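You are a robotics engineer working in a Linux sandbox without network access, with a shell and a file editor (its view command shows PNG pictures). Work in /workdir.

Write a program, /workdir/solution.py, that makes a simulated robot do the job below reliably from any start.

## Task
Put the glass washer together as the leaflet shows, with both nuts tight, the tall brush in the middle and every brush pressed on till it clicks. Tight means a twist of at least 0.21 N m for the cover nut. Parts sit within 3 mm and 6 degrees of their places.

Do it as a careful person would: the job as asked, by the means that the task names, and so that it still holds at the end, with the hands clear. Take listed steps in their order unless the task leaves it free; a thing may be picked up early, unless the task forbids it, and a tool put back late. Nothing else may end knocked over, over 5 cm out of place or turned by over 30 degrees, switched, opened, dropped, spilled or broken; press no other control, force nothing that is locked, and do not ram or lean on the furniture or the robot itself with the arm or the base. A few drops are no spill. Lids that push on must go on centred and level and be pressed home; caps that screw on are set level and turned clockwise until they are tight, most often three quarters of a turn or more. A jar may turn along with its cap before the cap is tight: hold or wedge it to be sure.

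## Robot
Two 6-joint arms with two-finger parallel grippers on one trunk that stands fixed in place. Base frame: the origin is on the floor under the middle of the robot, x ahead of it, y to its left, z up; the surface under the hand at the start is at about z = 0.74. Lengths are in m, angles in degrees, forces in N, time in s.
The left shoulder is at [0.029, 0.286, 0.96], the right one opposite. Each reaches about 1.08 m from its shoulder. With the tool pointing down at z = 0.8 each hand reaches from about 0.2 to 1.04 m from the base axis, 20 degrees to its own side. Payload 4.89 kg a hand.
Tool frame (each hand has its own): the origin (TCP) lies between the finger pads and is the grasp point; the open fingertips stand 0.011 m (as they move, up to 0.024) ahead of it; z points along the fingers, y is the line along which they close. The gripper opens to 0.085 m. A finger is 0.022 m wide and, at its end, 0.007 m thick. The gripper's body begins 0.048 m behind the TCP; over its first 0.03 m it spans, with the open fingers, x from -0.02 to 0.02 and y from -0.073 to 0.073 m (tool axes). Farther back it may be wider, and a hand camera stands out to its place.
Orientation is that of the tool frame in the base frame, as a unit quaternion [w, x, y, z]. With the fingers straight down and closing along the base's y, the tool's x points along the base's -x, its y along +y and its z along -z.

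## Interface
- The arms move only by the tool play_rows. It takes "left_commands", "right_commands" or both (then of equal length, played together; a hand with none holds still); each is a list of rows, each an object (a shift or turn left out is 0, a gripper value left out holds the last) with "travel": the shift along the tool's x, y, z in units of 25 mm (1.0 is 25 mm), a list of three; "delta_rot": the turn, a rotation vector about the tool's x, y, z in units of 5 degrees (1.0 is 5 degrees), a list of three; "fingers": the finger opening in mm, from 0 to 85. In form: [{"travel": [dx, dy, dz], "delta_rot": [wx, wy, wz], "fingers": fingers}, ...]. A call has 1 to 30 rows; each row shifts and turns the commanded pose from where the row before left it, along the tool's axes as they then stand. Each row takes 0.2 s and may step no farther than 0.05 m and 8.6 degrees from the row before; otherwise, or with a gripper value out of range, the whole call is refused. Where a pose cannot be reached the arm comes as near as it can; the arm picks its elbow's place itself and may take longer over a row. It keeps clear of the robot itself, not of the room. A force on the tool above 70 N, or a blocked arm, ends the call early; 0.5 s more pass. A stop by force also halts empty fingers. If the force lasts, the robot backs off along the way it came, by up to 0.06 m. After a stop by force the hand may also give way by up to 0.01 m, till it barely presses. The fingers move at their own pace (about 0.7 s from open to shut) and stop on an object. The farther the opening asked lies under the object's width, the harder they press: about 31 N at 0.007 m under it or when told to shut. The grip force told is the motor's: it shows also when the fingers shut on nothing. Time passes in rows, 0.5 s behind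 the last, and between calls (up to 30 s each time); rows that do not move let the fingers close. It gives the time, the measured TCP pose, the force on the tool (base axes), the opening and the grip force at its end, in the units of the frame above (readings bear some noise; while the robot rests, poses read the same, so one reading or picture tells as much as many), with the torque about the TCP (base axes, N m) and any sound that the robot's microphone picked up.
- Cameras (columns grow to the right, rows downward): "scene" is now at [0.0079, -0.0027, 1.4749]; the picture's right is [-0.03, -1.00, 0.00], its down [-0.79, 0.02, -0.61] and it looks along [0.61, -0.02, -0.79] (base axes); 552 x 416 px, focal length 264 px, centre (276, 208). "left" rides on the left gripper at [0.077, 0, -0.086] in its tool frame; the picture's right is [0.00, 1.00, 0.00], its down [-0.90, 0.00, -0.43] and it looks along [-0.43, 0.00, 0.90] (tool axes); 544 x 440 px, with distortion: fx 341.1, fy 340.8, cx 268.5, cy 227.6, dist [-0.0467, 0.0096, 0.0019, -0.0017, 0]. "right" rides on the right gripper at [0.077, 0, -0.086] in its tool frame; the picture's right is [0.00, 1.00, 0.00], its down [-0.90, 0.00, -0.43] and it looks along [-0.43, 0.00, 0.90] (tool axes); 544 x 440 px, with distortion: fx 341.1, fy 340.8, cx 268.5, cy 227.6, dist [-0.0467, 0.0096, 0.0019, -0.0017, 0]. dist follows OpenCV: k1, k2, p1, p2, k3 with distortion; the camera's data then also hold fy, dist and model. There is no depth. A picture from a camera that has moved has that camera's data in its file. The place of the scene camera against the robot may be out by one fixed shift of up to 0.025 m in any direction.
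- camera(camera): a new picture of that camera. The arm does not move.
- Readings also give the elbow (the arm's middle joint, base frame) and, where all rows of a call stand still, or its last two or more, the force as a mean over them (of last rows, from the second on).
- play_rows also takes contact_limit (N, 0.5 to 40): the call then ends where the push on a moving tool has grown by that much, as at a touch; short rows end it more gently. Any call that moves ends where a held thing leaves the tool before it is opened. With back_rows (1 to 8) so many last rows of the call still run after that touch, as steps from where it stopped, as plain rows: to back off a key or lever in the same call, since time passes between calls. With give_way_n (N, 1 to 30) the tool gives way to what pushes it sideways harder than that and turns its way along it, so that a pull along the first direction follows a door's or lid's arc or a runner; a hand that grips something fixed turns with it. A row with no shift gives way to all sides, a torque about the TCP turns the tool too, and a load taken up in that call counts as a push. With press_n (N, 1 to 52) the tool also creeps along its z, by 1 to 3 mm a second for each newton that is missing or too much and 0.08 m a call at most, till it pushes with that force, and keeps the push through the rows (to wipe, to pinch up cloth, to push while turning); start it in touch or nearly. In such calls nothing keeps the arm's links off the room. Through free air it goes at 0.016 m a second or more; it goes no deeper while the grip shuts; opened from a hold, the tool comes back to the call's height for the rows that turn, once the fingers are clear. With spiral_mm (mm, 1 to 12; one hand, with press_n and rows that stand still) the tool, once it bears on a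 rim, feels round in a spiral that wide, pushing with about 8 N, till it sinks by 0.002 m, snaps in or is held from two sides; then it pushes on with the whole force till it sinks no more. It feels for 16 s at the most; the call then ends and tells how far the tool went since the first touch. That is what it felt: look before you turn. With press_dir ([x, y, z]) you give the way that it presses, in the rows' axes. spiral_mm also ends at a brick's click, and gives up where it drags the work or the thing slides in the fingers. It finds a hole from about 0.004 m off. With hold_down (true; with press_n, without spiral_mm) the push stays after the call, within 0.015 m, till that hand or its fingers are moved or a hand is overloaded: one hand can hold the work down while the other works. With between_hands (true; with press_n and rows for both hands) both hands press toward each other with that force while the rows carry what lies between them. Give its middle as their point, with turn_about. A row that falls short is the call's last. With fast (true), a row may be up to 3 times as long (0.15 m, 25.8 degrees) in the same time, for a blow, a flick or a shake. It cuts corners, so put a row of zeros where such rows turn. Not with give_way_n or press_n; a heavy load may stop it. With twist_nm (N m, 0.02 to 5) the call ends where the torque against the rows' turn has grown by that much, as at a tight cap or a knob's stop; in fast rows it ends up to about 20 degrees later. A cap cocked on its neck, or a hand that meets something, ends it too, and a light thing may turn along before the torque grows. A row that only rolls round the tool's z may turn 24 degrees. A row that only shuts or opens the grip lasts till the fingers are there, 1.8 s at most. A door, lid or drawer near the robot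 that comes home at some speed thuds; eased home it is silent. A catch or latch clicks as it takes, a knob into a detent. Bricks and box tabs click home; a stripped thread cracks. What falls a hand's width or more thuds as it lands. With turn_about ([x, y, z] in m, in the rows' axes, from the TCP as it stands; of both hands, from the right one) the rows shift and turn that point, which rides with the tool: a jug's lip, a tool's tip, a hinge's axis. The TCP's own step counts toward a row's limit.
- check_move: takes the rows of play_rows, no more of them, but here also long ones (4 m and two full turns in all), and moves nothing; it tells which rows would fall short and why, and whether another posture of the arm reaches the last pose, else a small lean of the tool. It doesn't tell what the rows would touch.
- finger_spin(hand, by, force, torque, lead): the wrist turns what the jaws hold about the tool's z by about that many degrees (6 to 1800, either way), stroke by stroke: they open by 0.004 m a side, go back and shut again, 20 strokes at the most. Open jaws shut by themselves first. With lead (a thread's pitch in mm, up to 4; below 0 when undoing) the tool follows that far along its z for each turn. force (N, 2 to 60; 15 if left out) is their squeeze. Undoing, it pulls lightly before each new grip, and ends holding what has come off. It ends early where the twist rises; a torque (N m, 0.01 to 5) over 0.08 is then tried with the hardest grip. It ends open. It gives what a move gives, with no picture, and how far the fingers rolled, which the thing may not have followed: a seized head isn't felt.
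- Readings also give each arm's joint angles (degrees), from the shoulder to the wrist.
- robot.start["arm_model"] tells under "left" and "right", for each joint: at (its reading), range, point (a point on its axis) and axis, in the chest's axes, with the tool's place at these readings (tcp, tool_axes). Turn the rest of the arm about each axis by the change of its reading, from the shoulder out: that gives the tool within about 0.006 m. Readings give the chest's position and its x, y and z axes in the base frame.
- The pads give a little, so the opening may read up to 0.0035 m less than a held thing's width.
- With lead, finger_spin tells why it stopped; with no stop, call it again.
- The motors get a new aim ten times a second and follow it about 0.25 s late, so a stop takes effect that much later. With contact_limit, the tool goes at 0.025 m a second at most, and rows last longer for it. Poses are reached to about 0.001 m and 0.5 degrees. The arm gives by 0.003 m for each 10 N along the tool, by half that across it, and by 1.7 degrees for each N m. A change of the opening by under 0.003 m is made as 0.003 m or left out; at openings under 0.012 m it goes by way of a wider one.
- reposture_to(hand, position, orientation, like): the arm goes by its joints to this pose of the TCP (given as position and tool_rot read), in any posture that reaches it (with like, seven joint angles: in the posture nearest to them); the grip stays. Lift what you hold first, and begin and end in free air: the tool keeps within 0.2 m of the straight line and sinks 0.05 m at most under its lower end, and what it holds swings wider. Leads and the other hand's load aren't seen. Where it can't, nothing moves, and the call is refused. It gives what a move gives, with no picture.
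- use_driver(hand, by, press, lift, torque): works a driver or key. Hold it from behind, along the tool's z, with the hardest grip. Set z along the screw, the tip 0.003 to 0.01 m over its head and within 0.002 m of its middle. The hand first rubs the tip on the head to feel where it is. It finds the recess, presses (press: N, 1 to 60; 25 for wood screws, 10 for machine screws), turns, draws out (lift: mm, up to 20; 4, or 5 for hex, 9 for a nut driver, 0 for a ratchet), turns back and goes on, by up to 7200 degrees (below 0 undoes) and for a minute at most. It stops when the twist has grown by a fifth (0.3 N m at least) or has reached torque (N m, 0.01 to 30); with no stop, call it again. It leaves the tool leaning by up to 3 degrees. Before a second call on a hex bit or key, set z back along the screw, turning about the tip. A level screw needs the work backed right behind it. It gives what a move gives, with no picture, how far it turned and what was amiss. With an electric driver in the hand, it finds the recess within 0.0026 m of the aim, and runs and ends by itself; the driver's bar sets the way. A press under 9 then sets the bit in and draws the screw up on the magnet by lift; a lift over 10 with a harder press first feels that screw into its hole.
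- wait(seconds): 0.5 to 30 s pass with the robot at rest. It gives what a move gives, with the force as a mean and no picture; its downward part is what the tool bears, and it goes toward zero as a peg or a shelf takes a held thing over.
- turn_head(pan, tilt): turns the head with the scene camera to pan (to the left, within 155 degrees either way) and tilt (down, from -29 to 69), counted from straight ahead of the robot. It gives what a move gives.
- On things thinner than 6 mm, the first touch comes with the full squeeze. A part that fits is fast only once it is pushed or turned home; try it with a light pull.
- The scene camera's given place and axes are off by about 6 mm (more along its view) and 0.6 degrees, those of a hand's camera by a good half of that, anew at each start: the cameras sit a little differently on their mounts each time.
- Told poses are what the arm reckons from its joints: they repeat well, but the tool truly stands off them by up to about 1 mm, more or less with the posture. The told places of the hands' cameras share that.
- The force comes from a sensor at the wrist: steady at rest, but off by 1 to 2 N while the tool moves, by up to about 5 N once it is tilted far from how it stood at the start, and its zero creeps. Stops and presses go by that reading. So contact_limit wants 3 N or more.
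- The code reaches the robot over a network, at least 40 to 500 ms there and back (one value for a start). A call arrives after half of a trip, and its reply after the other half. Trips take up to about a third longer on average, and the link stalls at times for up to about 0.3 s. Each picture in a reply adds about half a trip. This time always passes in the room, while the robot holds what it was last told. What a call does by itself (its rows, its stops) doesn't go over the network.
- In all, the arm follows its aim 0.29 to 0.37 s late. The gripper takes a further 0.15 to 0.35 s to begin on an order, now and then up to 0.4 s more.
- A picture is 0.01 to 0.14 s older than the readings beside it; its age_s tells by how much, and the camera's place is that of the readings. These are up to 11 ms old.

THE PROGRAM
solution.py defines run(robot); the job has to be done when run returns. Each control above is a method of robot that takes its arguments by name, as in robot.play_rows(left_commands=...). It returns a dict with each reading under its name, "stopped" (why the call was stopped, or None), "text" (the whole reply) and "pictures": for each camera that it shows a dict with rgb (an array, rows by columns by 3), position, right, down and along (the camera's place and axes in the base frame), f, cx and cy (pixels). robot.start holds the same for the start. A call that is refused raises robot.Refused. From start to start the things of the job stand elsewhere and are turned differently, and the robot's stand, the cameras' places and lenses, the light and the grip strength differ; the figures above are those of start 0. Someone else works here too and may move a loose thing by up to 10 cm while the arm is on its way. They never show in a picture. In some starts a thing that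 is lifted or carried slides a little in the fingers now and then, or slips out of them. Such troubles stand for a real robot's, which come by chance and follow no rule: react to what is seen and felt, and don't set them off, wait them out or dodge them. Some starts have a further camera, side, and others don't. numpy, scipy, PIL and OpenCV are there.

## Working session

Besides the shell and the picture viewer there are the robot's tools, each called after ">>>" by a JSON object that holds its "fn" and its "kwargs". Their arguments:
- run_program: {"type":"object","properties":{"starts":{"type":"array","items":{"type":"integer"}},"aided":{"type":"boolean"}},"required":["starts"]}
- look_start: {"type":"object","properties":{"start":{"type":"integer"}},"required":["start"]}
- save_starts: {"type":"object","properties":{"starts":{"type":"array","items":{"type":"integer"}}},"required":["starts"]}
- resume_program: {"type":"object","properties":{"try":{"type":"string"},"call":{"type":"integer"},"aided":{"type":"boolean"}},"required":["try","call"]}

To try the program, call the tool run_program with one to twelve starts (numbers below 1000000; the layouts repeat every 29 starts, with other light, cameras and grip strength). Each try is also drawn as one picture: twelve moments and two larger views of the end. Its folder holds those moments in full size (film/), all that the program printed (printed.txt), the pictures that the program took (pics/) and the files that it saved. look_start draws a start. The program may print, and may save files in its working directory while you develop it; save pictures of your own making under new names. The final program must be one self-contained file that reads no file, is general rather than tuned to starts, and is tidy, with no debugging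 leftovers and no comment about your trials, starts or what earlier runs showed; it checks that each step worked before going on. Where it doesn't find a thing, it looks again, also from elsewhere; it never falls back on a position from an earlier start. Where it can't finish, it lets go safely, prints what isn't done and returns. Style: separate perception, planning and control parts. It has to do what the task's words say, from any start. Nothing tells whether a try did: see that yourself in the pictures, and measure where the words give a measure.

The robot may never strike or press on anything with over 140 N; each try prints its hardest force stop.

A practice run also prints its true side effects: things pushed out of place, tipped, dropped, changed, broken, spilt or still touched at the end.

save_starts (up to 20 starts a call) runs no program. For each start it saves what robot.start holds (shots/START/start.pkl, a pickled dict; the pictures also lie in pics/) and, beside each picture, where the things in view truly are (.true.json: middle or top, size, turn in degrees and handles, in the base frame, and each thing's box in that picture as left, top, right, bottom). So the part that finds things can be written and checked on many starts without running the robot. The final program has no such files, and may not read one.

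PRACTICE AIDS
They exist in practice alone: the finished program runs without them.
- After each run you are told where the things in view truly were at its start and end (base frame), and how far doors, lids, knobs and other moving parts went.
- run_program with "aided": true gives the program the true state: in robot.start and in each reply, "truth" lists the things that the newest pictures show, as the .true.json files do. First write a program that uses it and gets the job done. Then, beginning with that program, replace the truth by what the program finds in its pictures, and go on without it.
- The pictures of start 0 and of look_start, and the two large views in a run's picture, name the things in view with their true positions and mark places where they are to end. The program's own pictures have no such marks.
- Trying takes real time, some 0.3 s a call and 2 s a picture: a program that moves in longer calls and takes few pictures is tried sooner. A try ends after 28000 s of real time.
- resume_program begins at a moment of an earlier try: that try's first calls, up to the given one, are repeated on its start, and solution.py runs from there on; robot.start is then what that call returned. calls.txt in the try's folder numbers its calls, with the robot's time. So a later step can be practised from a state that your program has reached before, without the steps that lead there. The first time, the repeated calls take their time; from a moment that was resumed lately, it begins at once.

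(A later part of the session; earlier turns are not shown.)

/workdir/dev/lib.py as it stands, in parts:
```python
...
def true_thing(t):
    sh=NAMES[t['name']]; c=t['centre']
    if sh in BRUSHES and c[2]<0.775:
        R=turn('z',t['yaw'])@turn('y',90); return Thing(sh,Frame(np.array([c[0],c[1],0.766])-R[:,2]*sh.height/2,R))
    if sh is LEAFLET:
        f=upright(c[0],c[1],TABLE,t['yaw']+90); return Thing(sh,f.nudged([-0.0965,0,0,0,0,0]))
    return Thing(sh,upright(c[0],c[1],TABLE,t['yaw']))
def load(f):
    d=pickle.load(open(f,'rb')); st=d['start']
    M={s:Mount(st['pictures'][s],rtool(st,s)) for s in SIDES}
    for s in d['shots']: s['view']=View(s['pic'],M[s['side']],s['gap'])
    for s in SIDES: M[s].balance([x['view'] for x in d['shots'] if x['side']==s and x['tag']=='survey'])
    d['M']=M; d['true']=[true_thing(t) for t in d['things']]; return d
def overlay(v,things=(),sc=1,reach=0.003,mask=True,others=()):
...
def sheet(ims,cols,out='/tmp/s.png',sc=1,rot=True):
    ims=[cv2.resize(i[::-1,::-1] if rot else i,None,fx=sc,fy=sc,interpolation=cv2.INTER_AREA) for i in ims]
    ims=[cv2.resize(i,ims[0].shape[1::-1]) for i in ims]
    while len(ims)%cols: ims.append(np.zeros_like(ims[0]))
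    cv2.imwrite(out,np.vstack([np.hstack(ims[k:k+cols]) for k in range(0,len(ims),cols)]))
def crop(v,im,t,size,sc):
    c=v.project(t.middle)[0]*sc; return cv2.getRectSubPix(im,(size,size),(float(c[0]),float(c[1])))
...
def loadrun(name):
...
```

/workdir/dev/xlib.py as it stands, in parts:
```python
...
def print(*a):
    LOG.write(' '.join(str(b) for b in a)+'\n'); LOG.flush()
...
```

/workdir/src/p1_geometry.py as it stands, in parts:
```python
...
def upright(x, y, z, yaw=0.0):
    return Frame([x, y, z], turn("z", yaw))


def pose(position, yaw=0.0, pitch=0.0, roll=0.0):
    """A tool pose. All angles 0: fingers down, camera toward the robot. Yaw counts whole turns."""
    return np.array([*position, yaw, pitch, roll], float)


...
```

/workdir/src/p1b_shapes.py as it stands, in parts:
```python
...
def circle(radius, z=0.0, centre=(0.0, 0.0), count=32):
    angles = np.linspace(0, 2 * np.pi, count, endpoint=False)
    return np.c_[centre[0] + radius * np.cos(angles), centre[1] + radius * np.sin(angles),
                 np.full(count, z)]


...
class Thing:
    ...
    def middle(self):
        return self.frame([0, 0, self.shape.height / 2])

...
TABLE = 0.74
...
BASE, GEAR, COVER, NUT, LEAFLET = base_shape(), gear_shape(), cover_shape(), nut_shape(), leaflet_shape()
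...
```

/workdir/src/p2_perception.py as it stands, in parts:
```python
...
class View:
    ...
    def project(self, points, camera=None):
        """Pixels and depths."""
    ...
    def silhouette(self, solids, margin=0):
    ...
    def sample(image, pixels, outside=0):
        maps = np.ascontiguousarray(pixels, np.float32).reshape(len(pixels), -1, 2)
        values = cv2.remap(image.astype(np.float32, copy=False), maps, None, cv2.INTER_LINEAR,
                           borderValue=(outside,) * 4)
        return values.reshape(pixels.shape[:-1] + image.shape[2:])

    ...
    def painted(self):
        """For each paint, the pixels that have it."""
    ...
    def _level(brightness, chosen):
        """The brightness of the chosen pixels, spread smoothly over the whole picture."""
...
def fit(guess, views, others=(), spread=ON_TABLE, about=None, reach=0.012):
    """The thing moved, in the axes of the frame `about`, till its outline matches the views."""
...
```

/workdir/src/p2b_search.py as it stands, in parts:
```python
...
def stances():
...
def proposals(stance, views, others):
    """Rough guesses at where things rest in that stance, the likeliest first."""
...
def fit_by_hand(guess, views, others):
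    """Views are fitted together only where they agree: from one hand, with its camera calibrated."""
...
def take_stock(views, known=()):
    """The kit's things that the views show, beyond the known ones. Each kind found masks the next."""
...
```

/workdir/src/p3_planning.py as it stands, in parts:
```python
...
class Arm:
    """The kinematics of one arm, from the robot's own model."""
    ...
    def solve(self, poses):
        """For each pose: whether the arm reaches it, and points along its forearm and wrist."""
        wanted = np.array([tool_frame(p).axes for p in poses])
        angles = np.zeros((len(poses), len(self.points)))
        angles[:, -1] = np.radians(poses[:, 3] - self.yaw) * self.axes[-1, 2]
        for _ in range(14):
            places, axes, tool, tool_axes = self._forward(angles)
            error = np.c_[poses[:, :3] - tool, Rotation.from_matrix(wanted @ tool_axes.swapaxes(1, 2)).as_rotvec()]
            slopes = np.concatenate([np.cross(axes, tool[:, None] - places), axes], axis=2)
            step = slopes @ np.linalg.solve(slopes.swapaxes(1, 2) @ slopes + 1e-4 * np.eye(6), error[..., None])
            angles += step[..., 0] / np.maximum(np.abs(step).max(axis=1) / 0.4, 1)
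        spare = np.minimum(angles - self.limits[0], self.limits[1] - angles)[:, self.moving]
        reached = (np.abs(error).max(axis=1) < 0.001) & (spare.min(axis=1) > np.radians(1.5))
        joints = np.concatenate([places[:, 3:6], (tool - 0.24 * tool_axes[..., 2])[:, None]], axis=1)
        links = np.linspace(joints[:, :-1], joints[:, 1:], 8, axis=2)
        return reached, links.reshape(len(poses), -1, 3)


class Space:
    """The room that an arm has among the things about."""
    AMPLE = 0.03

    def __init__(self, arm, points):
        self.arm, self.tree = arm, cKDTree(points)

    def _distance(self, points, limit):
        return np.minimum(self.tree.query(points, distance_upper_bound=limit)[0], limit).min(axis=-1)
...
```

```bash
cd /workdir && grep -E "nut" runs/015_start6/log.txt | cut -c1-100; cat > /tmp/t.py <<'E'
exec(open('/workdir/dev/lib.py').read())
ims=[]
for n,pts in ((28,[(0.319,-0.365)]),(6,[(0.595,-0.075),(0.639,0.031)])):
    d=loadrun(f'015_start{n}'); V=d['V']; first=[k for k,v in enumerate(V) if v.load][0]; W=V[:first-2]
    for p in pts:
        t=Thing(NUT,upright(*p,TABLE)); print(n,p,len(W))
        st=[s for s in stances() if s.shape is NUT][0]
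        print(' props',[q.frame.origin[:2].round(3).tolist() for q in proposals(st,W,[])])
        f=fit_by_hand(t,W,[]); print(' all',f.score,f.seen)
        for k,v in enumerate(W):
            f=fit(t,[v])
            if f.seen>0: 
                print('   ',k,v.side,'%.2f %.2f'%(f.score,f.seen),((f.frame.origin-t.frame.origin)*1000).round(1)[:2],end=';'); ims.append(crop(v,overlay(v,[f],sc=3,mask=False),t,180,3))
        print()
    T=take_stock(W); print([(t.shape.name,t.middle[:2].round(3).tolist(),round(t.score,2)) for t in T])
sheet(ims,10)
E
python /tmp/t.py
```

```text
[401 c246 p66] pre R nut [0.595, -0.074, 0.748] moved [ 0.3 -0.1] sc 0.95/1.00 yaw 0 op 46 TRUE d=[-
[621 c275 p69] done R nut 1
[630 c278 p70] pre L nut [0.639, 0.03, 0.748] moved [ 0.5 -0.1] sc 0.95/1.00 yaw 0 op 46 TRUE d=[0.1
[853 c308 p73] done L nut 2
28 (0.319, -0.365) 18
 props [[0.668, -0.21], [1.048, -0.198]]
 all 0.5476190476190477 2.0
    4 right 0.50 1.00 [-0.4 -0.7];    7 right 0.59 1.00 [ 0.  -2.3];
[('base', [0.446, -0.101], np.float64(0.91)), ('cover', [0.516, 0.148], np.float64(0.89)), ('short brush', [0.401, 0.382], np.float64(0.95)), ('short brush', [0.634, 0.332], np.float64(0.93)), ('short brush', [0.484, -0.385], np.float64(0.86)), ('short brush', [0.498, -0.515], np.float64(0.88)), ('tall brush', [0.336, -0.567], np.float64(0.92)), ('gear', [0.354, 0.089], np.float64(0.99)), ('gear', [0.667, -0.305], np.float64(0.99)), ('gear', [0.645, -0.029], np.float64(0.97)), ('gear', [0.411, -0.262], np.float64(0.95)), ('nut', [0.667, -0.21], np.float64(0.97))]
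6 (0.595, -0.075) 18
 props [[0.64, 0.03], [0.596, -0.078]]
 all 0.985626624016272 10.072727272727272
    2 left 1.00 1.00 [-1.4 -1.3];    4 right 1.00 0.68 [1.6 2.5];    6 right 1.00 1.00 [-0.4  0.7];    7 right 1.00 1.00 [1.7 0.8];    8 right 1.00 1.00 [ 0.1 -0.6];    10 right 1.00 0.70 [ 1.4 -0.4];    11 right 1.00 0.91 [ 0.8 -0.1];    13 left 1.00 1.00 [ 0.1 -0.5];    15 left 1.00 0.60 [ 0.6 -1.4];    16 left 1.00 1.00 [ 1.  -2.1];    17 left 1.00 1.00 [ 0.3 -1.3];
6 (0.639, 0.031) 18
 props [[0.64, 0.03], [0.596, -0.078]]
 all 0.9754097665703582 9.98982683982684
    2 left 1.00 1.00 [-1.4 -1.2];    3 left 0.90 1.00 [-0.1 -1. ];    6 right 1.00 1.00 [-0.2  1.4];    8 right 1.00 0.48 [ 0.5 -0.3];    10 right 1.00 1.00 [1.7 0.2];    11 right 1.00 1.00 [1.  0.6];    12 right 1.00 0.86 [0.5 0.3];    13 left 1.00 1.00 [ 0.3 -0.3];    15 left 1.00 1.00 [ 0.4 -0.7];    16 left 1.00 0.65 [ 1.6 -1.4];    17 left 1.00 1.00 [ 0.4 -0.6];
[('leaflet', [0.725, 0.01], np.float64(0.65)), ('base', [0.46, 0.05], np.float64(0.94)), ('cover', [0.579, 0.26], np.float64(0.91)), ('tall brush', [0.621, -0.369], np.float64(0.91)), ('short brush', [0.456, 0.467], np.float64(0.93)), ('short brush', [0.561, -0.176], np.float64(0.82)), ('short brush', [0.731, 0.404], np.float64(0.84)), ('short brush', [0.445, -0.241], np.float64(0.83)), ('gear', [0.695, -0.263], np.float64(0.99)), ('gear', [0.563, 0.428], np.float64(0.99)), ('gear', [0.405, -0.117], np.float64(0.95)), ('gear', [0.328, -0.241], np.float64(1.0)), ('nut', [0.595, -0.075], np.float64(0.98)), ('nut', [0.639, 0.03], np.float64(0.98))]
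```

```bash
cd /workdir && cat > /tmp/t.py <<'E'
exec(open('/workdir/dev/lib.py').read())
ims=[]
d=loadrun('015_start28'); V=d['V']; t=Thing(NUT,upright(0.319,-0.365,TABLE))
for k in (4,7): 
    v=V[k]; ims.append(overlay(v,[fit(t,[v])])); m=np.zeros_like(v.rgb); m[v.painted['yellow']]=(0,255,255); m[v.painted['cream']]=(200,200,200); m[v.painted['teal']]=(128,128,0); m[v.painted['black']]=(255,0,0); ims.append(m)
d=loadrun('015_start6'); V=d['V']; first=[k for k,v in enumerate(V) if v.load][0]; W=V[:first-2]
E={s:m.error for s,m in d['M'].items()}
for m in d['M'].values(): m.error=np.zeros(6)
T=take_stock(W[:8]); sh=lambda T:print([(t.shape.name,t.middle[:2].round(3).tolist(),round(t.frame.yaw),round(float(t.score),2)) for t in T]); sh(T)
for s,m in d['M'].items(): m.error=E[s]
L=[t for t in T if t.shape is LEAFLET]; T2=take_stock(W,[*L,Thing(BASE,d['base']['left'])]); sh(T2)
print([(k,v.load.shape.name if v.load else '-') for k,v in enumerate(V) if v.load][:8])
ims+=[overlay(W[k],L+T2) for k in (2,6,1,3)]
sheet(ims,4,sc=0.85)
E
python /tmp/t.py; sed -n 1,50p runs/015_start6/log.txt | grep -E "pre|done" | cut -c1-80
```

```text
[('leaflet', [0.725, 0.011], 4, 0.98), ('cover', [0.581, 0.258], 175, 0.99), ('base', [0.462, 0.048], 0, 0.98), ('short brush', [0.458, 0.464], -77, 0.96), ('short brush', [0.733, 0.4], 89, 0.93), ('tall brush', [0.622, -0.369], 15, 0.9), ('short brush', [0.446, -0.242], 121, 0.84), ('short brush', [0.562, -0.175], 166, 0.81), ('gear', [0.564, 0.426], 0, 0.99), ('gear', [0.407, -0.12], -1, 1.0), ('gear', [0.696, -0.262], 0, 0.98), ('gear', [0.329, -0.241], 0, 1.0), ('nut', [0.597, -0.078], 1, 1.0), ('nut', [0.64, 0.028], -2, 0.97)]
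[('cover', [0.579, 0.26], 175, 0.91), ('tall brush', [0.62, -0.369], 15, 0.91), ('short brush', [0.456, 0.467], -76, 0.93), ('short brush', [0.561, -0.176], 166, 0.82), ('short brush', [0.731, 0.404], 89, 0.84), ('short brush', [0.445, -0.241], 121, 0.83), ('gear', [0.695, -0.263], 0, 0.99), ('gear', [0.563, 0.428], 1, 0.99), ('gear', [0.405, -0.117], 2, 0.95), ('gear', [0.328, -0.241], 0, 1.0), ('nut', [0.595, -0.075], 7, 0.98), ('nut', [0.639, 0.03], 0, 0.98)]
[(20, 'gear'), (24, 'gear'), (28, 'gear'), (32, 'gear'), (60, 'gear'), (64, 'cover'), (68, 'nut'), (72, 'nut')]
[104 c57 p18] pre R gear [0.328, -0.241, 0.769] moved [0.3 0.4] sc 0.93/0.98 yaw
[125 c74 p21] done R gear 1
[134 c77 p22] pre L gear [0.563, 0.428, 0.769] moved [ 0.3 -0. ] sc 0.93/1.00 ya
[156 c94 p25] done L gear 4
[164 c97 p26] pre R gear [0.694, -0.262, 0.769] moved [-0.3  0.6] sc 0.96/1.00 y
[185 c112 p29] done R gear 3
[188 c115 p30] pre R gear [0.405, -0.117, 0.769] moved [0.4 0.3] sc 0.93/1.00 ya
[207 c130 p33] done R gear 5
[316 c205 p58] pre R gear [0.368, -0.398, 0.769] moved [0.3 0.4] sc 0.93/1.00 ya
[360 c225 p61] done R gear 2
[368 c228 p62] pre L cover [0.578, 0.26, 0.753] moved [ 0.2 -0. ] sc 0.97/0.83 y
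[392 c243 p65] done L the cover
[401 c246 p66] pre R nut [0.595, -0.074, 0.748] moved [ 0.3 -0.1] sc 0.95/1.00 y
```

View /tmp/s.png

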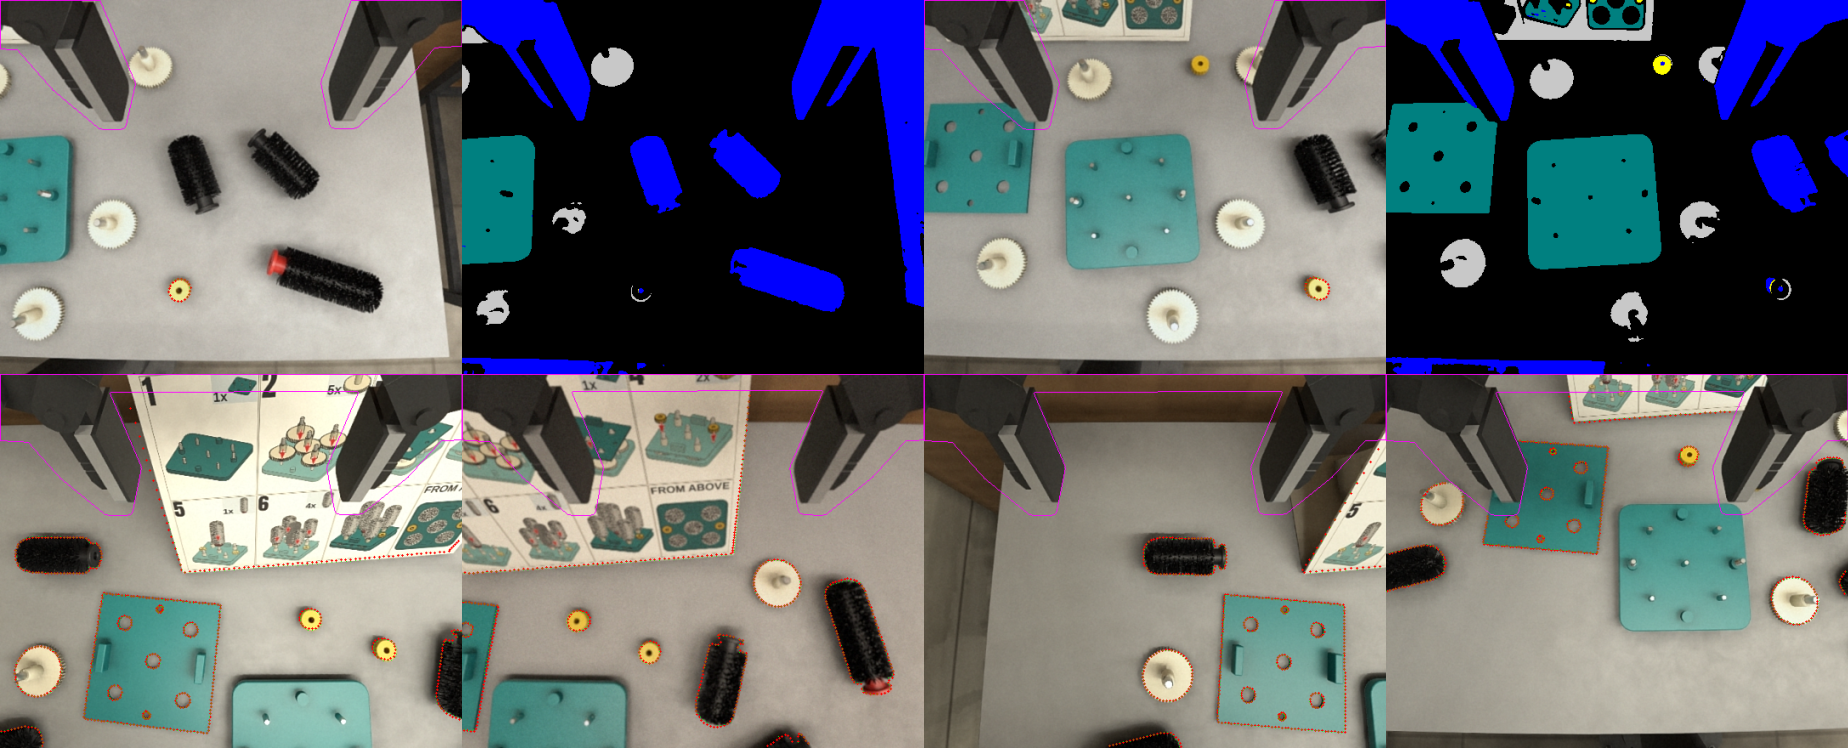

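```bash
cd /workdir && cat > dev/t_paint2.py <<'E'
exec(open('/workdir/dev/lib.py').read())
R={'nut':[],'gear':[],'table':[]}; worst=[]
def feats(v):
    red, green, blue = np.moveaxis(cv2.GaussianBlur(v.colours, (0, 0), 1.0) + 4, -1, 0)
    grey = (np.abs(red / green - 1) < 0.06) & (np.abs(blue / green - 1) < 0.06)
    plain = ndimage.minimum_filter(green, 21) > 0.8 * ndimage.maximum_filter(green, 21)
    table = v._level(green, grey & plain & ~v.hidden & (green > 0.35 * np.percentile(green, 75)))
    return np.dstack([1 - 2 * blue / (red + green),red/table,(green-blue)/table,v.rgb.max(2)])
sets=[]
for n in (0,4,1,2,5,6,7,8,28,13):
    d=loadrun(f'015_start{n}'); V=d['V']; first=[k for k,v in enumerate(V) if v.load][0]; W=V[:first-2]
    T={}
    for v in W:
        for q in v.truth or []: T[tuple(np.round(q['centre'],2))]=true_thing(q)
    sets.append((n,W,list(T.values())))
for n in (34,9,12,15,26):
    d=load(f'runs/012_start{n}/data.pkl'); sets.append((n,[s['view'] for s in d['shots']],d['true']))
pickle.dump(0,open('/dev/null','wb'))
for n,W,T in sets:
    for k,v in enumerate(W):
        F=feats(v)
        for t in T:
            if t.shape not in (NUT,GEAR): continue
            p=v.project(t.frame(circle(0.010,0.017) if t.shape is NUT else circle(0.024,0.010)))[0]; q=v.project(t.frame(circle(0.026 if t.shape is NUT else 0.048,0)))[0]
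            m=v.hidden|v.silhouette([s for o in T if o is not t for s in o.solids],2)
            if v.sample(m,p,1).max()>0 or v.sample(m,q,1).mean()>0.3: continue
            a=np.median(v.sample(F,p),0); b=np.median(v.sample(F,q)[v.sample(m,q,1)==0],0); R[t.shape.name].append([*a,*b,n,k])
for k in('nut','gear'):
    A=np.array(R[k]); print(k,len(A)); print(np.percentile(A[:,:8],[0,1,5,50,95,100],axis=0).round(2))
A=np.array(R['nut']); print(A[np.argsort(A[:,0])[:8]].round(2))
A=np.array(R['gear']); print(A[np.argsort(A[:,1]+2*A[:,0])[:14]].round(2))
E
python dev/t_paint2.py
```

```text
nut 198
[[  0.33   1.01   0.29 155.37  -0.     0.9   -0.01 109.9 ]
 [  0.33   1.04   0.4  160.96  -0.     0.91  -0.   111.34]
 [  0.49   1.09   0.53 177.01  -0.     0.92  -0.   127.62]
 [  0.69   1.38   0.75 231.09   0.01   0.95   0.   158.06]
 [  0.77   1.49   0.9  254.94   0.02   0.98   0.02 194.67]
 [  0.8    1.54   0.96 255.     0.04   1.02   0.03 236.34]]
gear 294
[[ -0.12   1.09  -0.1  160.06  -0.01   0.88  -0.01 114.89]
 [ -0.05   1.14  -0.02 179.75  -0.01   0.9   -0.01 121.46]
 [ -0.01   1.22   0.02 194.72  -0.01   0.93  -0.   130.11]
 [  0.1    1.4    0.12 232.85   0.     0.97   0.   160.31]
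 [  0.13   1.48   0.16 254.92   0.01   0.99   0.01 196.57]
 [  0.15   1.52   0.18 255.     0.02   1.02   0.02 220.92]]
[[  0.33   1.05   0.29 161.01   0.01   0.92   0.   164.07  26.    10.  ]
 [  0.33   1.03   0.31 172.05   0.01   0.95   0.01 170.03   9.    15.  ]
 [  0.33   1.19   0.41 234.76  -0.     0.95  -0.   187.04  28.     4.  ]
 [  0.34   1.2    0.4  237.6   -0.     0.95  -0.   186.7   28.     7.  ]
 [  0.4    1.3    0.46 248.15  -0.     0.96  -0.   189.93   0.     3.  ]
 [  0.41   1.06   0.43 176.16   0.01   0.96   0.   164.5    9.    30.  ]
 [  0.45   1.35   0.55 255.     0.     0.92   0.   175.11   1.     2.  ]
 [  0.47   1.18   0.5  189.55   0.     0.91   0.   162.79  26.    10.  ]]
[[ -0.12   1.09  -0.1  247.13  -0.01   0.98  -0.01 219.62  28.    16.  ]
 [ -0.1    1.09  -0.08 252.61  -0.01   0.97  -0.01 220.92  28.    14.  ]
 [ -0.07   1.15  -0.04 254.57  -0.     0.97  -0.   214.17  28.    14.  ]
 [ -0.04   1.16  -0.02 234.98  -0.     0.97  -0.   194.36  28.    16.  ]
 [ -0.03   1.13   0.   251.23  -0.     0.95   0.   201.97  28.    15.  ]
 [ -0.04   1.19  -0.   255.    -0.01   0.97  -0.01 203.23  12.     0.  ]
 [ -0.02   1.18  -0.01 254.26  -0.     0.96  -0.   190.05  28.     8.  ]
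 [ -0.03   1.21  -0.01 222.04  -0.     0.97  -0.   177.59   6.     7.  ]
 [ -0.03   1.22   0.02 255.    -0.01   0.97  -0.01 200.17  12.    24.  ]
 [ -0.03   1.21   0.01 254.5   -0.     0.97  -0.   202.67   6.     4.  ]
 [ -0.03   1.25  -0.01 235.6   -0.     0.96   0.   172.38  28.     4.  ]
 [ -0.03   1.24   0.01 255.    -0.     1.    -0.   199.25  13.    13.  ]
 [ -0.01   1.21   0.03 255.    -0.     0.97  -0.   198.91  13.     3.  ]
 [ -0.01   1.23   0.03 254.99  -0.     0.97  -0.   198.46  13.     3.  ]]
```

```bash
cd /workdir && cat > /tmp/t.py <<'E'
exec(open('/workdir/dev/lib.py').read())
import inspect
st=pickle.load(open('shots/28/start.pkl','rb'))
src=open('src/p3_planning.py').read(); src=src[:src.index('class Space')].replace("return reached, links.reshape(len(poses), -1, 3)","return np.degrees(angles)+self.readings"); exec(src)
a=Arm(st,'right')
P=[(0.319,-0.365,0.7665,'fail'),(0.337,-0.365,0.7665,'~lim'),(0.25,-0.365,0.85,'fail'),(0.28,-0.365,0.85,'ok'),(0.25,-0.55,0.85,'ok'),(0.32,-0.55,0.7665,'ok'),(0.25,-0.2,0.7665,'ok'),(0.36,-0.365,0.7665,'ok')]
for p,q in zip(P,a.solve(np.array([pose(p[:3]) for p in P]))): print(p,q.round(1))
E
python /tmp/t.py; grep -h "after" runs/015_start*/log.txt | grep -E "part.*sc 0\.[0-5]" | cut -c1-150; python - <<'E'
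import json,glob
for n in range(0,40,3):
    import pickle
    st=pickle.load(open(f'/workdir/shots/{n}/start.pkl','rb')); print(n,st['chest position'],st['left_position'],st['right_position'],st['left_tool_rot'],st['left_joint angles'][-1])
E
```

```text
(0.319, -0.365, 0.7665, 'fail') [-18.5   2.3   0.  161.2 163.5  90.  -18.5]
(0.337, -0.365, 0.7665, '~lim') [-17.2   4.6   0.  158.5 163.   90.  -17.1]
(0.25, -0.365, 0.85, 'fail') [-26.6 -48.1   0.  160.9 112.8  90.  -26.6]
(0.28, -0.365, 0.85, 'ok') [-22.3 -35.2   0.  158.5 123.3  90.  -22.2]
(0.25, -0.55, 0.85, 'ok') [-70.1 -33.9   0.  158.1 124.3  90.  -70. ]
(0.32, -0.55, 0.7665, 'ok') [-54.1   5.6   0.  157.1 162.7  90.  -54.1]
(0.25, -0.2, 0.7665, 'ok') [ 21.7   5.6   0.  157.2 162.7  90.   21.7]
(0.36, -0.365, 0.7665, 'ok') [-15.7   7.2   0.  154.9 162.1  90.  -15.7]
[896 c307 p65] after L [0.1 1. ] -0.07 sc 1.00/0.21 part [0.3 1. ] sc 0.23/0.42
[966 c329 p66] after L [0.6 0.8] -0.11 sc 0.99/0.23 part [1.1 0.7] sc 0.20/0.46
[954 c355 p71] after L [0.2 1. ] -0.00 sc 1.00/0.20 part [-0.2 -0. ] sc 0.03/0.41
[894 c302 p61] after R [0.5 0.5] -0.07 sc 1.00/0.26 part [0.2 0.3] sc 0.05/0.47
[947 c294 p59] after L [-0.1 -0.1] 0.03 sc 0.99/0.29 part [ 0.5 -0. ] sc 0.00/0.43
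0 [0.0001, 0.0001, 0.96] [0.6316, 0.1509, 0.9897] [0.6356, -0.3863, 1.0427] [0.0, 0.0, 1.0, 0.0] 13.0
3 [0.0001, -0.0, 0.9601] [0.6634, 0.3251, 1.0715] [0.5194, -0.2098, 1.0608] [0.0, 0.0, 1.0, 0.0] -3.8
6 [0.0001, 0.0, 0.9598] [0.579, 0.26, 1.0475] [0.6278, -0.3349, 1.0388] [0.0, -0.001, 1.0, 0.0] 2.9
9 [-0.0, -0.0002, 0.96] [0.5717, 0.2256, 1.0587] [0.6915, -0.3083, 1.0009] [0.0, -0.001, 1.0, 0.0] 6.7
12 [0.0, 0.0, 0.9599] [0.5967, 0.0754, 0.9936] [0.5834, -0.4321, 1.0503] [0.0, 0.0, 1.0, 0.0] 20.6
15 [0.0001, 0.0001, 0.9599] [0.5398, 0.1508, 0.9842] [0.6928, -0.3502, 1.001] [0.0, -0.001, 1.0, 0.0] 15.2
18 [0.0, -0.0, 0.96] [0.5565, 0.0703, 1.0614] [0.5445, -0.3425, 1.0523] [0.001, 0.0, 1.0, 0.0] 22.4
21 [0.0, -0.0, 0.96] [0.6387, 0.2906, 1.0813] [0.6404, -0.25, 0.9976] [0.0, 0.001, 1.0, 0.0] -0.6
24 [-0.0, -0.0001, 0.96] [0.6646, 0.3172, 1.0251] [0.5237, -0.2905, 1.0144] [0.0, 0.0, 1.0, 0.001] -2.9
27 [-0.0, 0.0001, 0.96] [0.5857, 0.3808, 1.0498] [0.6479, -0.2581, 0.9859] [-0.001, -0.001, 1.0, 0.0] -10.4
30 [-0.0, -0.0001, 0.9599] [0.5585, 0.0475, 1.0588] [0.5616, -0.4719, 1.0153] [0.0, -0.001, 1.0, -0.001] 24.4
33 [-0.0, 0.0, 0.9601] [0.5595, 0.0274, 1.0661] [0.5691, -0.4897, 0.997] [0.0, 0.0, 1.0, 0.0] 26.0
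36 [-0.0001, 0.0001, 0.96] [0.6862, 0.2582, 0.9962] [0.5691, -0.3102, 1.0307] [0.0, 0.0, 1.0, 0.0] 2.5
39 [0.0, -0.0, 0.9599] [0.662, 0.199, 1.0461] [0.4988, -0.3805, 0.9909] [0.0, 0.001, 1.0, 0.0] 8.0
```

```bash
cd /workdir; wc -l src/*.py dev/*.py; cat src/p0_head.py src/p1_geometry.py src/p1b_shapes.py
```

```text
    23 src/p0_head.py
   101 src/p1_geometry.py
   155 src/p1b_shapes.py
   251 src/p2_perception.py
   130 src/p2b_search.py
   169 src/p3_planning.py
   143 src/p4_control.py
   361 src/p5_job.py
     7 dev/build.py
    24 dev/cam0.py
    38 dev/collect.py
    29 dev/colstat.py
    11 dev/dump.py
    63 dev/fit0.py
    58 dev/hooks.py
    30 dev/layouts.py
    51 dev/lib.py
    20 dev/meas.py
    14 dev/sheet.py
    24 dev/stats.py
    12 dev/t_c.py
    21 dev/t_c2.py
     8 dev/t_cal.py
     8 dev/t_cal2.py
    12 dev/t_cal3.py
    19 dev/t_g.py
    18 dev/t_held.py
    11 dev/t_paint.py
    31 dev/t_paint2.py
    25 dev/t_plan.py
    23 dev/t_survey.py
     4 dev/tmp_view.py
    17 dev/x_reach.py
    70 dev/xlib.py
  1981 total
"""Assembles the five-brush glass washer as its leaflet shows.

Order of work: five gears, the cover, both nuts, the tall brush, the four short brushes.
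Everything is found with the two hand cameras. The file has these parts:

    geometry    poses, and the shapes of the parts and of the hand
    perception  pictures in, places of things out
    planning    which hand, which grip, which way
    control     the robot's calls
    job         the steps, their checks and their retries

Lengths are in metres, angles in degrees, forces in newtons.
"""
from dataclasses import dataclass, field
from functools import cache, cached_property
from itertools import product

import cv2
import numpy as np
from scipy import ndimage
from scipy.spatial import ConvexHull, cKDTree
from scipy.spatial.transform import Rotation


# ======================================================================================
# Geometry
# ======================================================================================

SIDES = {"left": 1, "right": -1}
FINGERS_DOWN = np.diag([-1.0, 1.0, -1.0])
CAMERA_PLACE = np.array([0.077, 0.0, -0.086])    # in the tool's frame
CAMERA_AXIS = np.array([-0.431, 0.0, 0.902])
OPEN = 0.085


def turn(axis, degrees):
    """The rotation matrix about the axis "x", "y" or "z"."""
    c, s = np.cos(np.radians(degrees)), np.sin(np.radians(degrees))
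    return np.array({"x": [[1, 0, 0], [0, c, -s], [0, s, c]],
                     "y": [[c, 0, s], [0, 1, 0], [-s, 0, c]],
                     "z": [[c, -s, 0], [s, c, 0], [0, 0, 1]]}[axis], dtype=float)


def wrap(angle, period=360.0):
    return (angle + period / 2) % period - period / 2


def heading(vector):
    return float(np.degrees(np.arctan2(vector[1], vector[0])))


def unit(vector):
    return np.asarray(vector, float) / np.linalg.norm(vector, axis=-1, keepdims=True)


@dataclass
class Frame:
    """A place and its axes (the columns of a matrix)."""
    origin: np.ndarray
    axes: np.ndarray = field(default_factory=lambda: np.eye(3))

    def __post_init__(self):
        self.origin = np.array(self.origin, float)

    def __call__(self, points):
        return np.asarray(points, float) @ self.axes.T + self.origin

    def __matmul__(self, other):
        return Frame(self(other.origin), self.axes @ other.axes)

    @property
    def inverse(self):
        return Frame(-self.origin @ self.axes, self.axes.T)

    @property
    def yaw(self):
        return heading(self.axes[:, 0])

    @property
    def tilt(self):
        return float(np.degrees(np.arccos(np.clip(self.axes[2, 2], -1, 1))))

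    def nudged(self, step):
        """Shifted by step[:3] along its own axes and turned by the rotation vector step[3:]."""
        return self @ Frame(step[:3], Rotation.from_rotvec(step[3:]).as_matrix())


def upright(x, y, z, yaw=0.0):
    return Frame([x, y, z], turn("z", yaw))


def pose(position, yaw=0.0, pitch=0.0, roll=0.0):
    """A tool pose. All angles 0: fingers down, camera toward the robot. Yaw counts whole turns."""
    return np.array([*position, yaw, pitch, roll], float)


def tool_frame(tool_pose):
    yaw, pitch, roll = tool_pose[3:]
    return Frame(tool_pose[:3], turn("z", yaw) @ turn("y", -pitch) @ turn("x", roll) @ FINGERS_DOWN)


def pose_of(frame, near_yaw):
    yaw, pitch, roll = Rotation.from_matrix(frame.axes @ FINGERS_DOWN).as_euler("ZYX", degrees=True)
    return pose(frame.origin, near_yaw + wrap(yaw - near_yaw), -pitch, roll)


def raised(tool_pose, height):
    return tool_pose + np.array([0, 0, height, 0, 0, 0])


def at_height(tool_pose, z):
    return raised(tool_pose, z - tool_pose[2])


def advanced(tool_pose, distance):
    """The pose moved along the fingers."""
    return pose(tool_frame(tool_pose)([0, 0, distance]), *tool_pose[3:])


def viewing_pose(target, distance, yaw=0.0, pitch=0.0):
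    """The tool pose at which the hand camera looks at the target from that distance."""
    axes = tool_frame(pose([0, 0, 0], yaw, pitch)).axes
    return pose(np.asarray(target) - axes @ (CAMERA_AXIS * distance + CAMERA_PLACE), yaw, pitch)



# --------------------------------------------------------------------------------------
# Shapes. A part's frame has its origin under its middle and z pointing up through it.
# --------------------------------------------------------------------------------------

def circle(radius, z=0.0, centre=(0.0, 0.0), count=32):
    angles = np.linspace(0, 2 * np.pi, count, endpoint=False)
    return np.c_[centre[0] + radius * np.cos(angles), centre[1] + radius * np.sin(angles),
                 np.full(count, z)]


def revolved(*profile, centre=(0.0, 0.0)):
    """A convex solid from (radius, z) pairs."""
    return np.vstack([circle(radius, z, centre) for radius, z in profile])


def box(xs, ys, zs):
    return np.array(list(product(xs, ys, zs)), float)


def rounded_slab(half_width, radius, bottom, top, bevel):
    inner = half_width - radius
    ring = revolved((radius - bevel, bottom), (radius, bottom + bevel),
                    (radius, top - bevel), (radius - bevel, top))
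    return ring + np.c_[np.where(ring[:, :2] >= 0, inner, -inner), np.zeros(len(ring))]


def surface_points(solids, spacing=0.004):
    """Points spread evenly over the surfaces of convex solids."""
    points = []
    for solid in solids:
        for a, b, c in solid[ConvexHull(solid, qhull_options="QJ").simplices]:
            longest = np.linalg.norm([b - a, c - a, c - b], axis=1).max()
            u, v = np.meshgrid(*2 * [np.linspace(0, 1, int(longest / spacing) + 2)])
            keep = u + v <= 1 + 1e-9
            points.append(a + np.outer(u[keep], b - a) + np.outer(v[keep], c - a))
    points = np.vstack(points)
    return points[np.unique(np.round(points / spacing), axis=0, return_index=True)[1]]


@dataclass(eq=False)
class Shape:
    name: str
    paint: str
    solids: list                # convex pieces that make up the whole of it
    faces: list                 # convex pieces whose outline shows in its paint
    rough: float = 0.0          # how ragged that outline is
    holes: tuple = ()           # (x, y, radius), in the top of the first face

    @cached_property
    def points(self):
        return surface_points(self.solids)

    @cached_property
    def height(self):
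        return max(solid[:, 2].max() for solid in self.solids)


@dataclass(eq=False)
class Thing:
    shape: Shape
    frame: Frame
    score: float = 0.0          # the share of its outline that the pictures bear out
    seen: float = 0.0           # how much outline they show, in whole outlines

    @property
    def middle(self):
        return self.frame([0, 0, self.shape.height / 2])

    @property
    def points(self):
        return self.frame(self.shape.points)

    @property
    def solids(self):
        return [self.frame(solid) for solid in self.shape.solids]


TABLE = 0.74
PINS = [(0.0, 0.0), *product((-0.0496, 0.0496), repeat=2)]
STUDS = [(-0.075, 0.0), (0.075, 0.0)]
BRUSH_RADIUS = 0.026


def base_shape():
    body = rounded_slab(0.095, 0.020, 0.006, 0.020, 0.0015)
    studs = [revolved((0.004, 0.020), (0.004, 0.053), centre=stud) for stud in STUDS]
    return Shape("base", "teal", [body, *studs], [body])


def gear_shape():
    solids = [revolved((0.0365, 0), (0.0365, 0.010)), revolved((0.009, 0.010), (0.009, 0.040)),
              revolved((0.0055, 0.040), (0.0055, 0.058))]
    return Shape("gear", "cream", solids, [circle(0.035, 0.010, count=48)], rough=0.002)


def cover_shape():
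    plate = box((-0.09, 0.09), (-0.09, 0.09), (0, 0.005))
    ribs = [box((-0.02, 0.02), (y - 0.006, y + 0.006), (0.005, 0.026)) for y in (-0.07, 0.07)]
    holes = [(*pin, 0.01025) for pin in PINS] + [(*stud, 0.005) for stud in STUDS]
    return Shape("cover", "teal", [plate, *ribs], [plate], holes=tuple(holes))


def nut_shape():
    body = revolved((0.0142, 0.004), (0.0142, 0.016), (0.0132, 0.017))
    return Shape("nut", "yellow", [body, revolved((0.009, 0), (0.009, 0.004))], [body], rough=0.0004)


def brush_shape(name, length):
    bristles = revolved((0.0255, 0.016), (0.0265, 0.020), (0.0265, length - 0.020),
                        (0.023, length - 0.008), (0.013, length))
    hub = [revolved((0.018, 0), (0.018, 0.004)), revolved((0.012, 0.004), (0.012, 0.016))]
    return Shape(name, "black", [bristles, *hub], [bristles, *hub], rough=0.0012)


def leaflet_shape():
    sheet = np.array([[x, y, z] for y in (-0.21, 0.21) for x, z in ((0, 0), (0.135, 0.265))])
    stand = np.vstack([sheet, [[0.193, -0.21, 0], [0.193, 0.21, 0]]])
    return Shape("leaflet", "cream", [stand], [sheet], rough=0.0025)


BASE, GEAR, COVER, NUT, LEAFLET = base_shape(), gear_shape(), cover_shape(), nut_shape(), leaflet_shape()
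TALL_BRUSH, SHORT_BRUSH = brush_shape("tall brush", 0.155), brush_shape("short brush", 0.115)
BRUSHES = (TALL_BRUSH, SHORT_BRUSH)
KIT = {LEAFLET: 1, BASE: 1, COVER: 1, GEAR: 5, NUT: 2, TALL_BRUSH: 1, SHORT_BRUSH: 4}


COVERED_BASE = Shape("base", "teal", BASE.solids, [BASE.faces[0], COVER.faces[0] + [0, 0, 0.032]])


def fingertip(gap):
    """How far the fingertips stand ahead of the tool's origin."""
    return 0.024 - 0.013 * ((gap - 0.010) / 0.075) ** 2


def finger_solids(gap):
    inner, tip = gap / 2, fingertip(gap)
    pad = [(inner, tip), (inner + 0.008, tip), (inner + 0.015, tip - 0.022),
           (inner + 0.017, tip - 0.042), (inner, tip - 0.042)]
    links = [(inner, tip - 0.040), (inner + 0.030, tip - 0.043), (inner + 0.034, tip - 0.052),
             (0.071, -0.075), (0.071, -0.095), (0.010, -0.095)]
    return [np.array([[x, side * y, z] for y, z in section for x in (-half, half)])
            for side in (-1, 1) for section, half in ((pad, 0.011), (links, 0.015))]


PALM = box((-0.02, 0.02), (-0.04, 0.04), (-0.048, -0.115))
WRIST = [revolved((0.025, -0.08), (0.04, -0.11), (0.045, -0.30)),
         box((0.0, 0.105), (-0.024, 0.024), (-0.086, -0.14)),
         box((-0.066, 0.0), (-0.024, 0.024), (-0.091, -0.14))]


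@cache
def hand_points(gap):
    return np.vstack([surface_points(finger_solids(gap)), surface_points([PALM, *WRIST], 0.010)])
```

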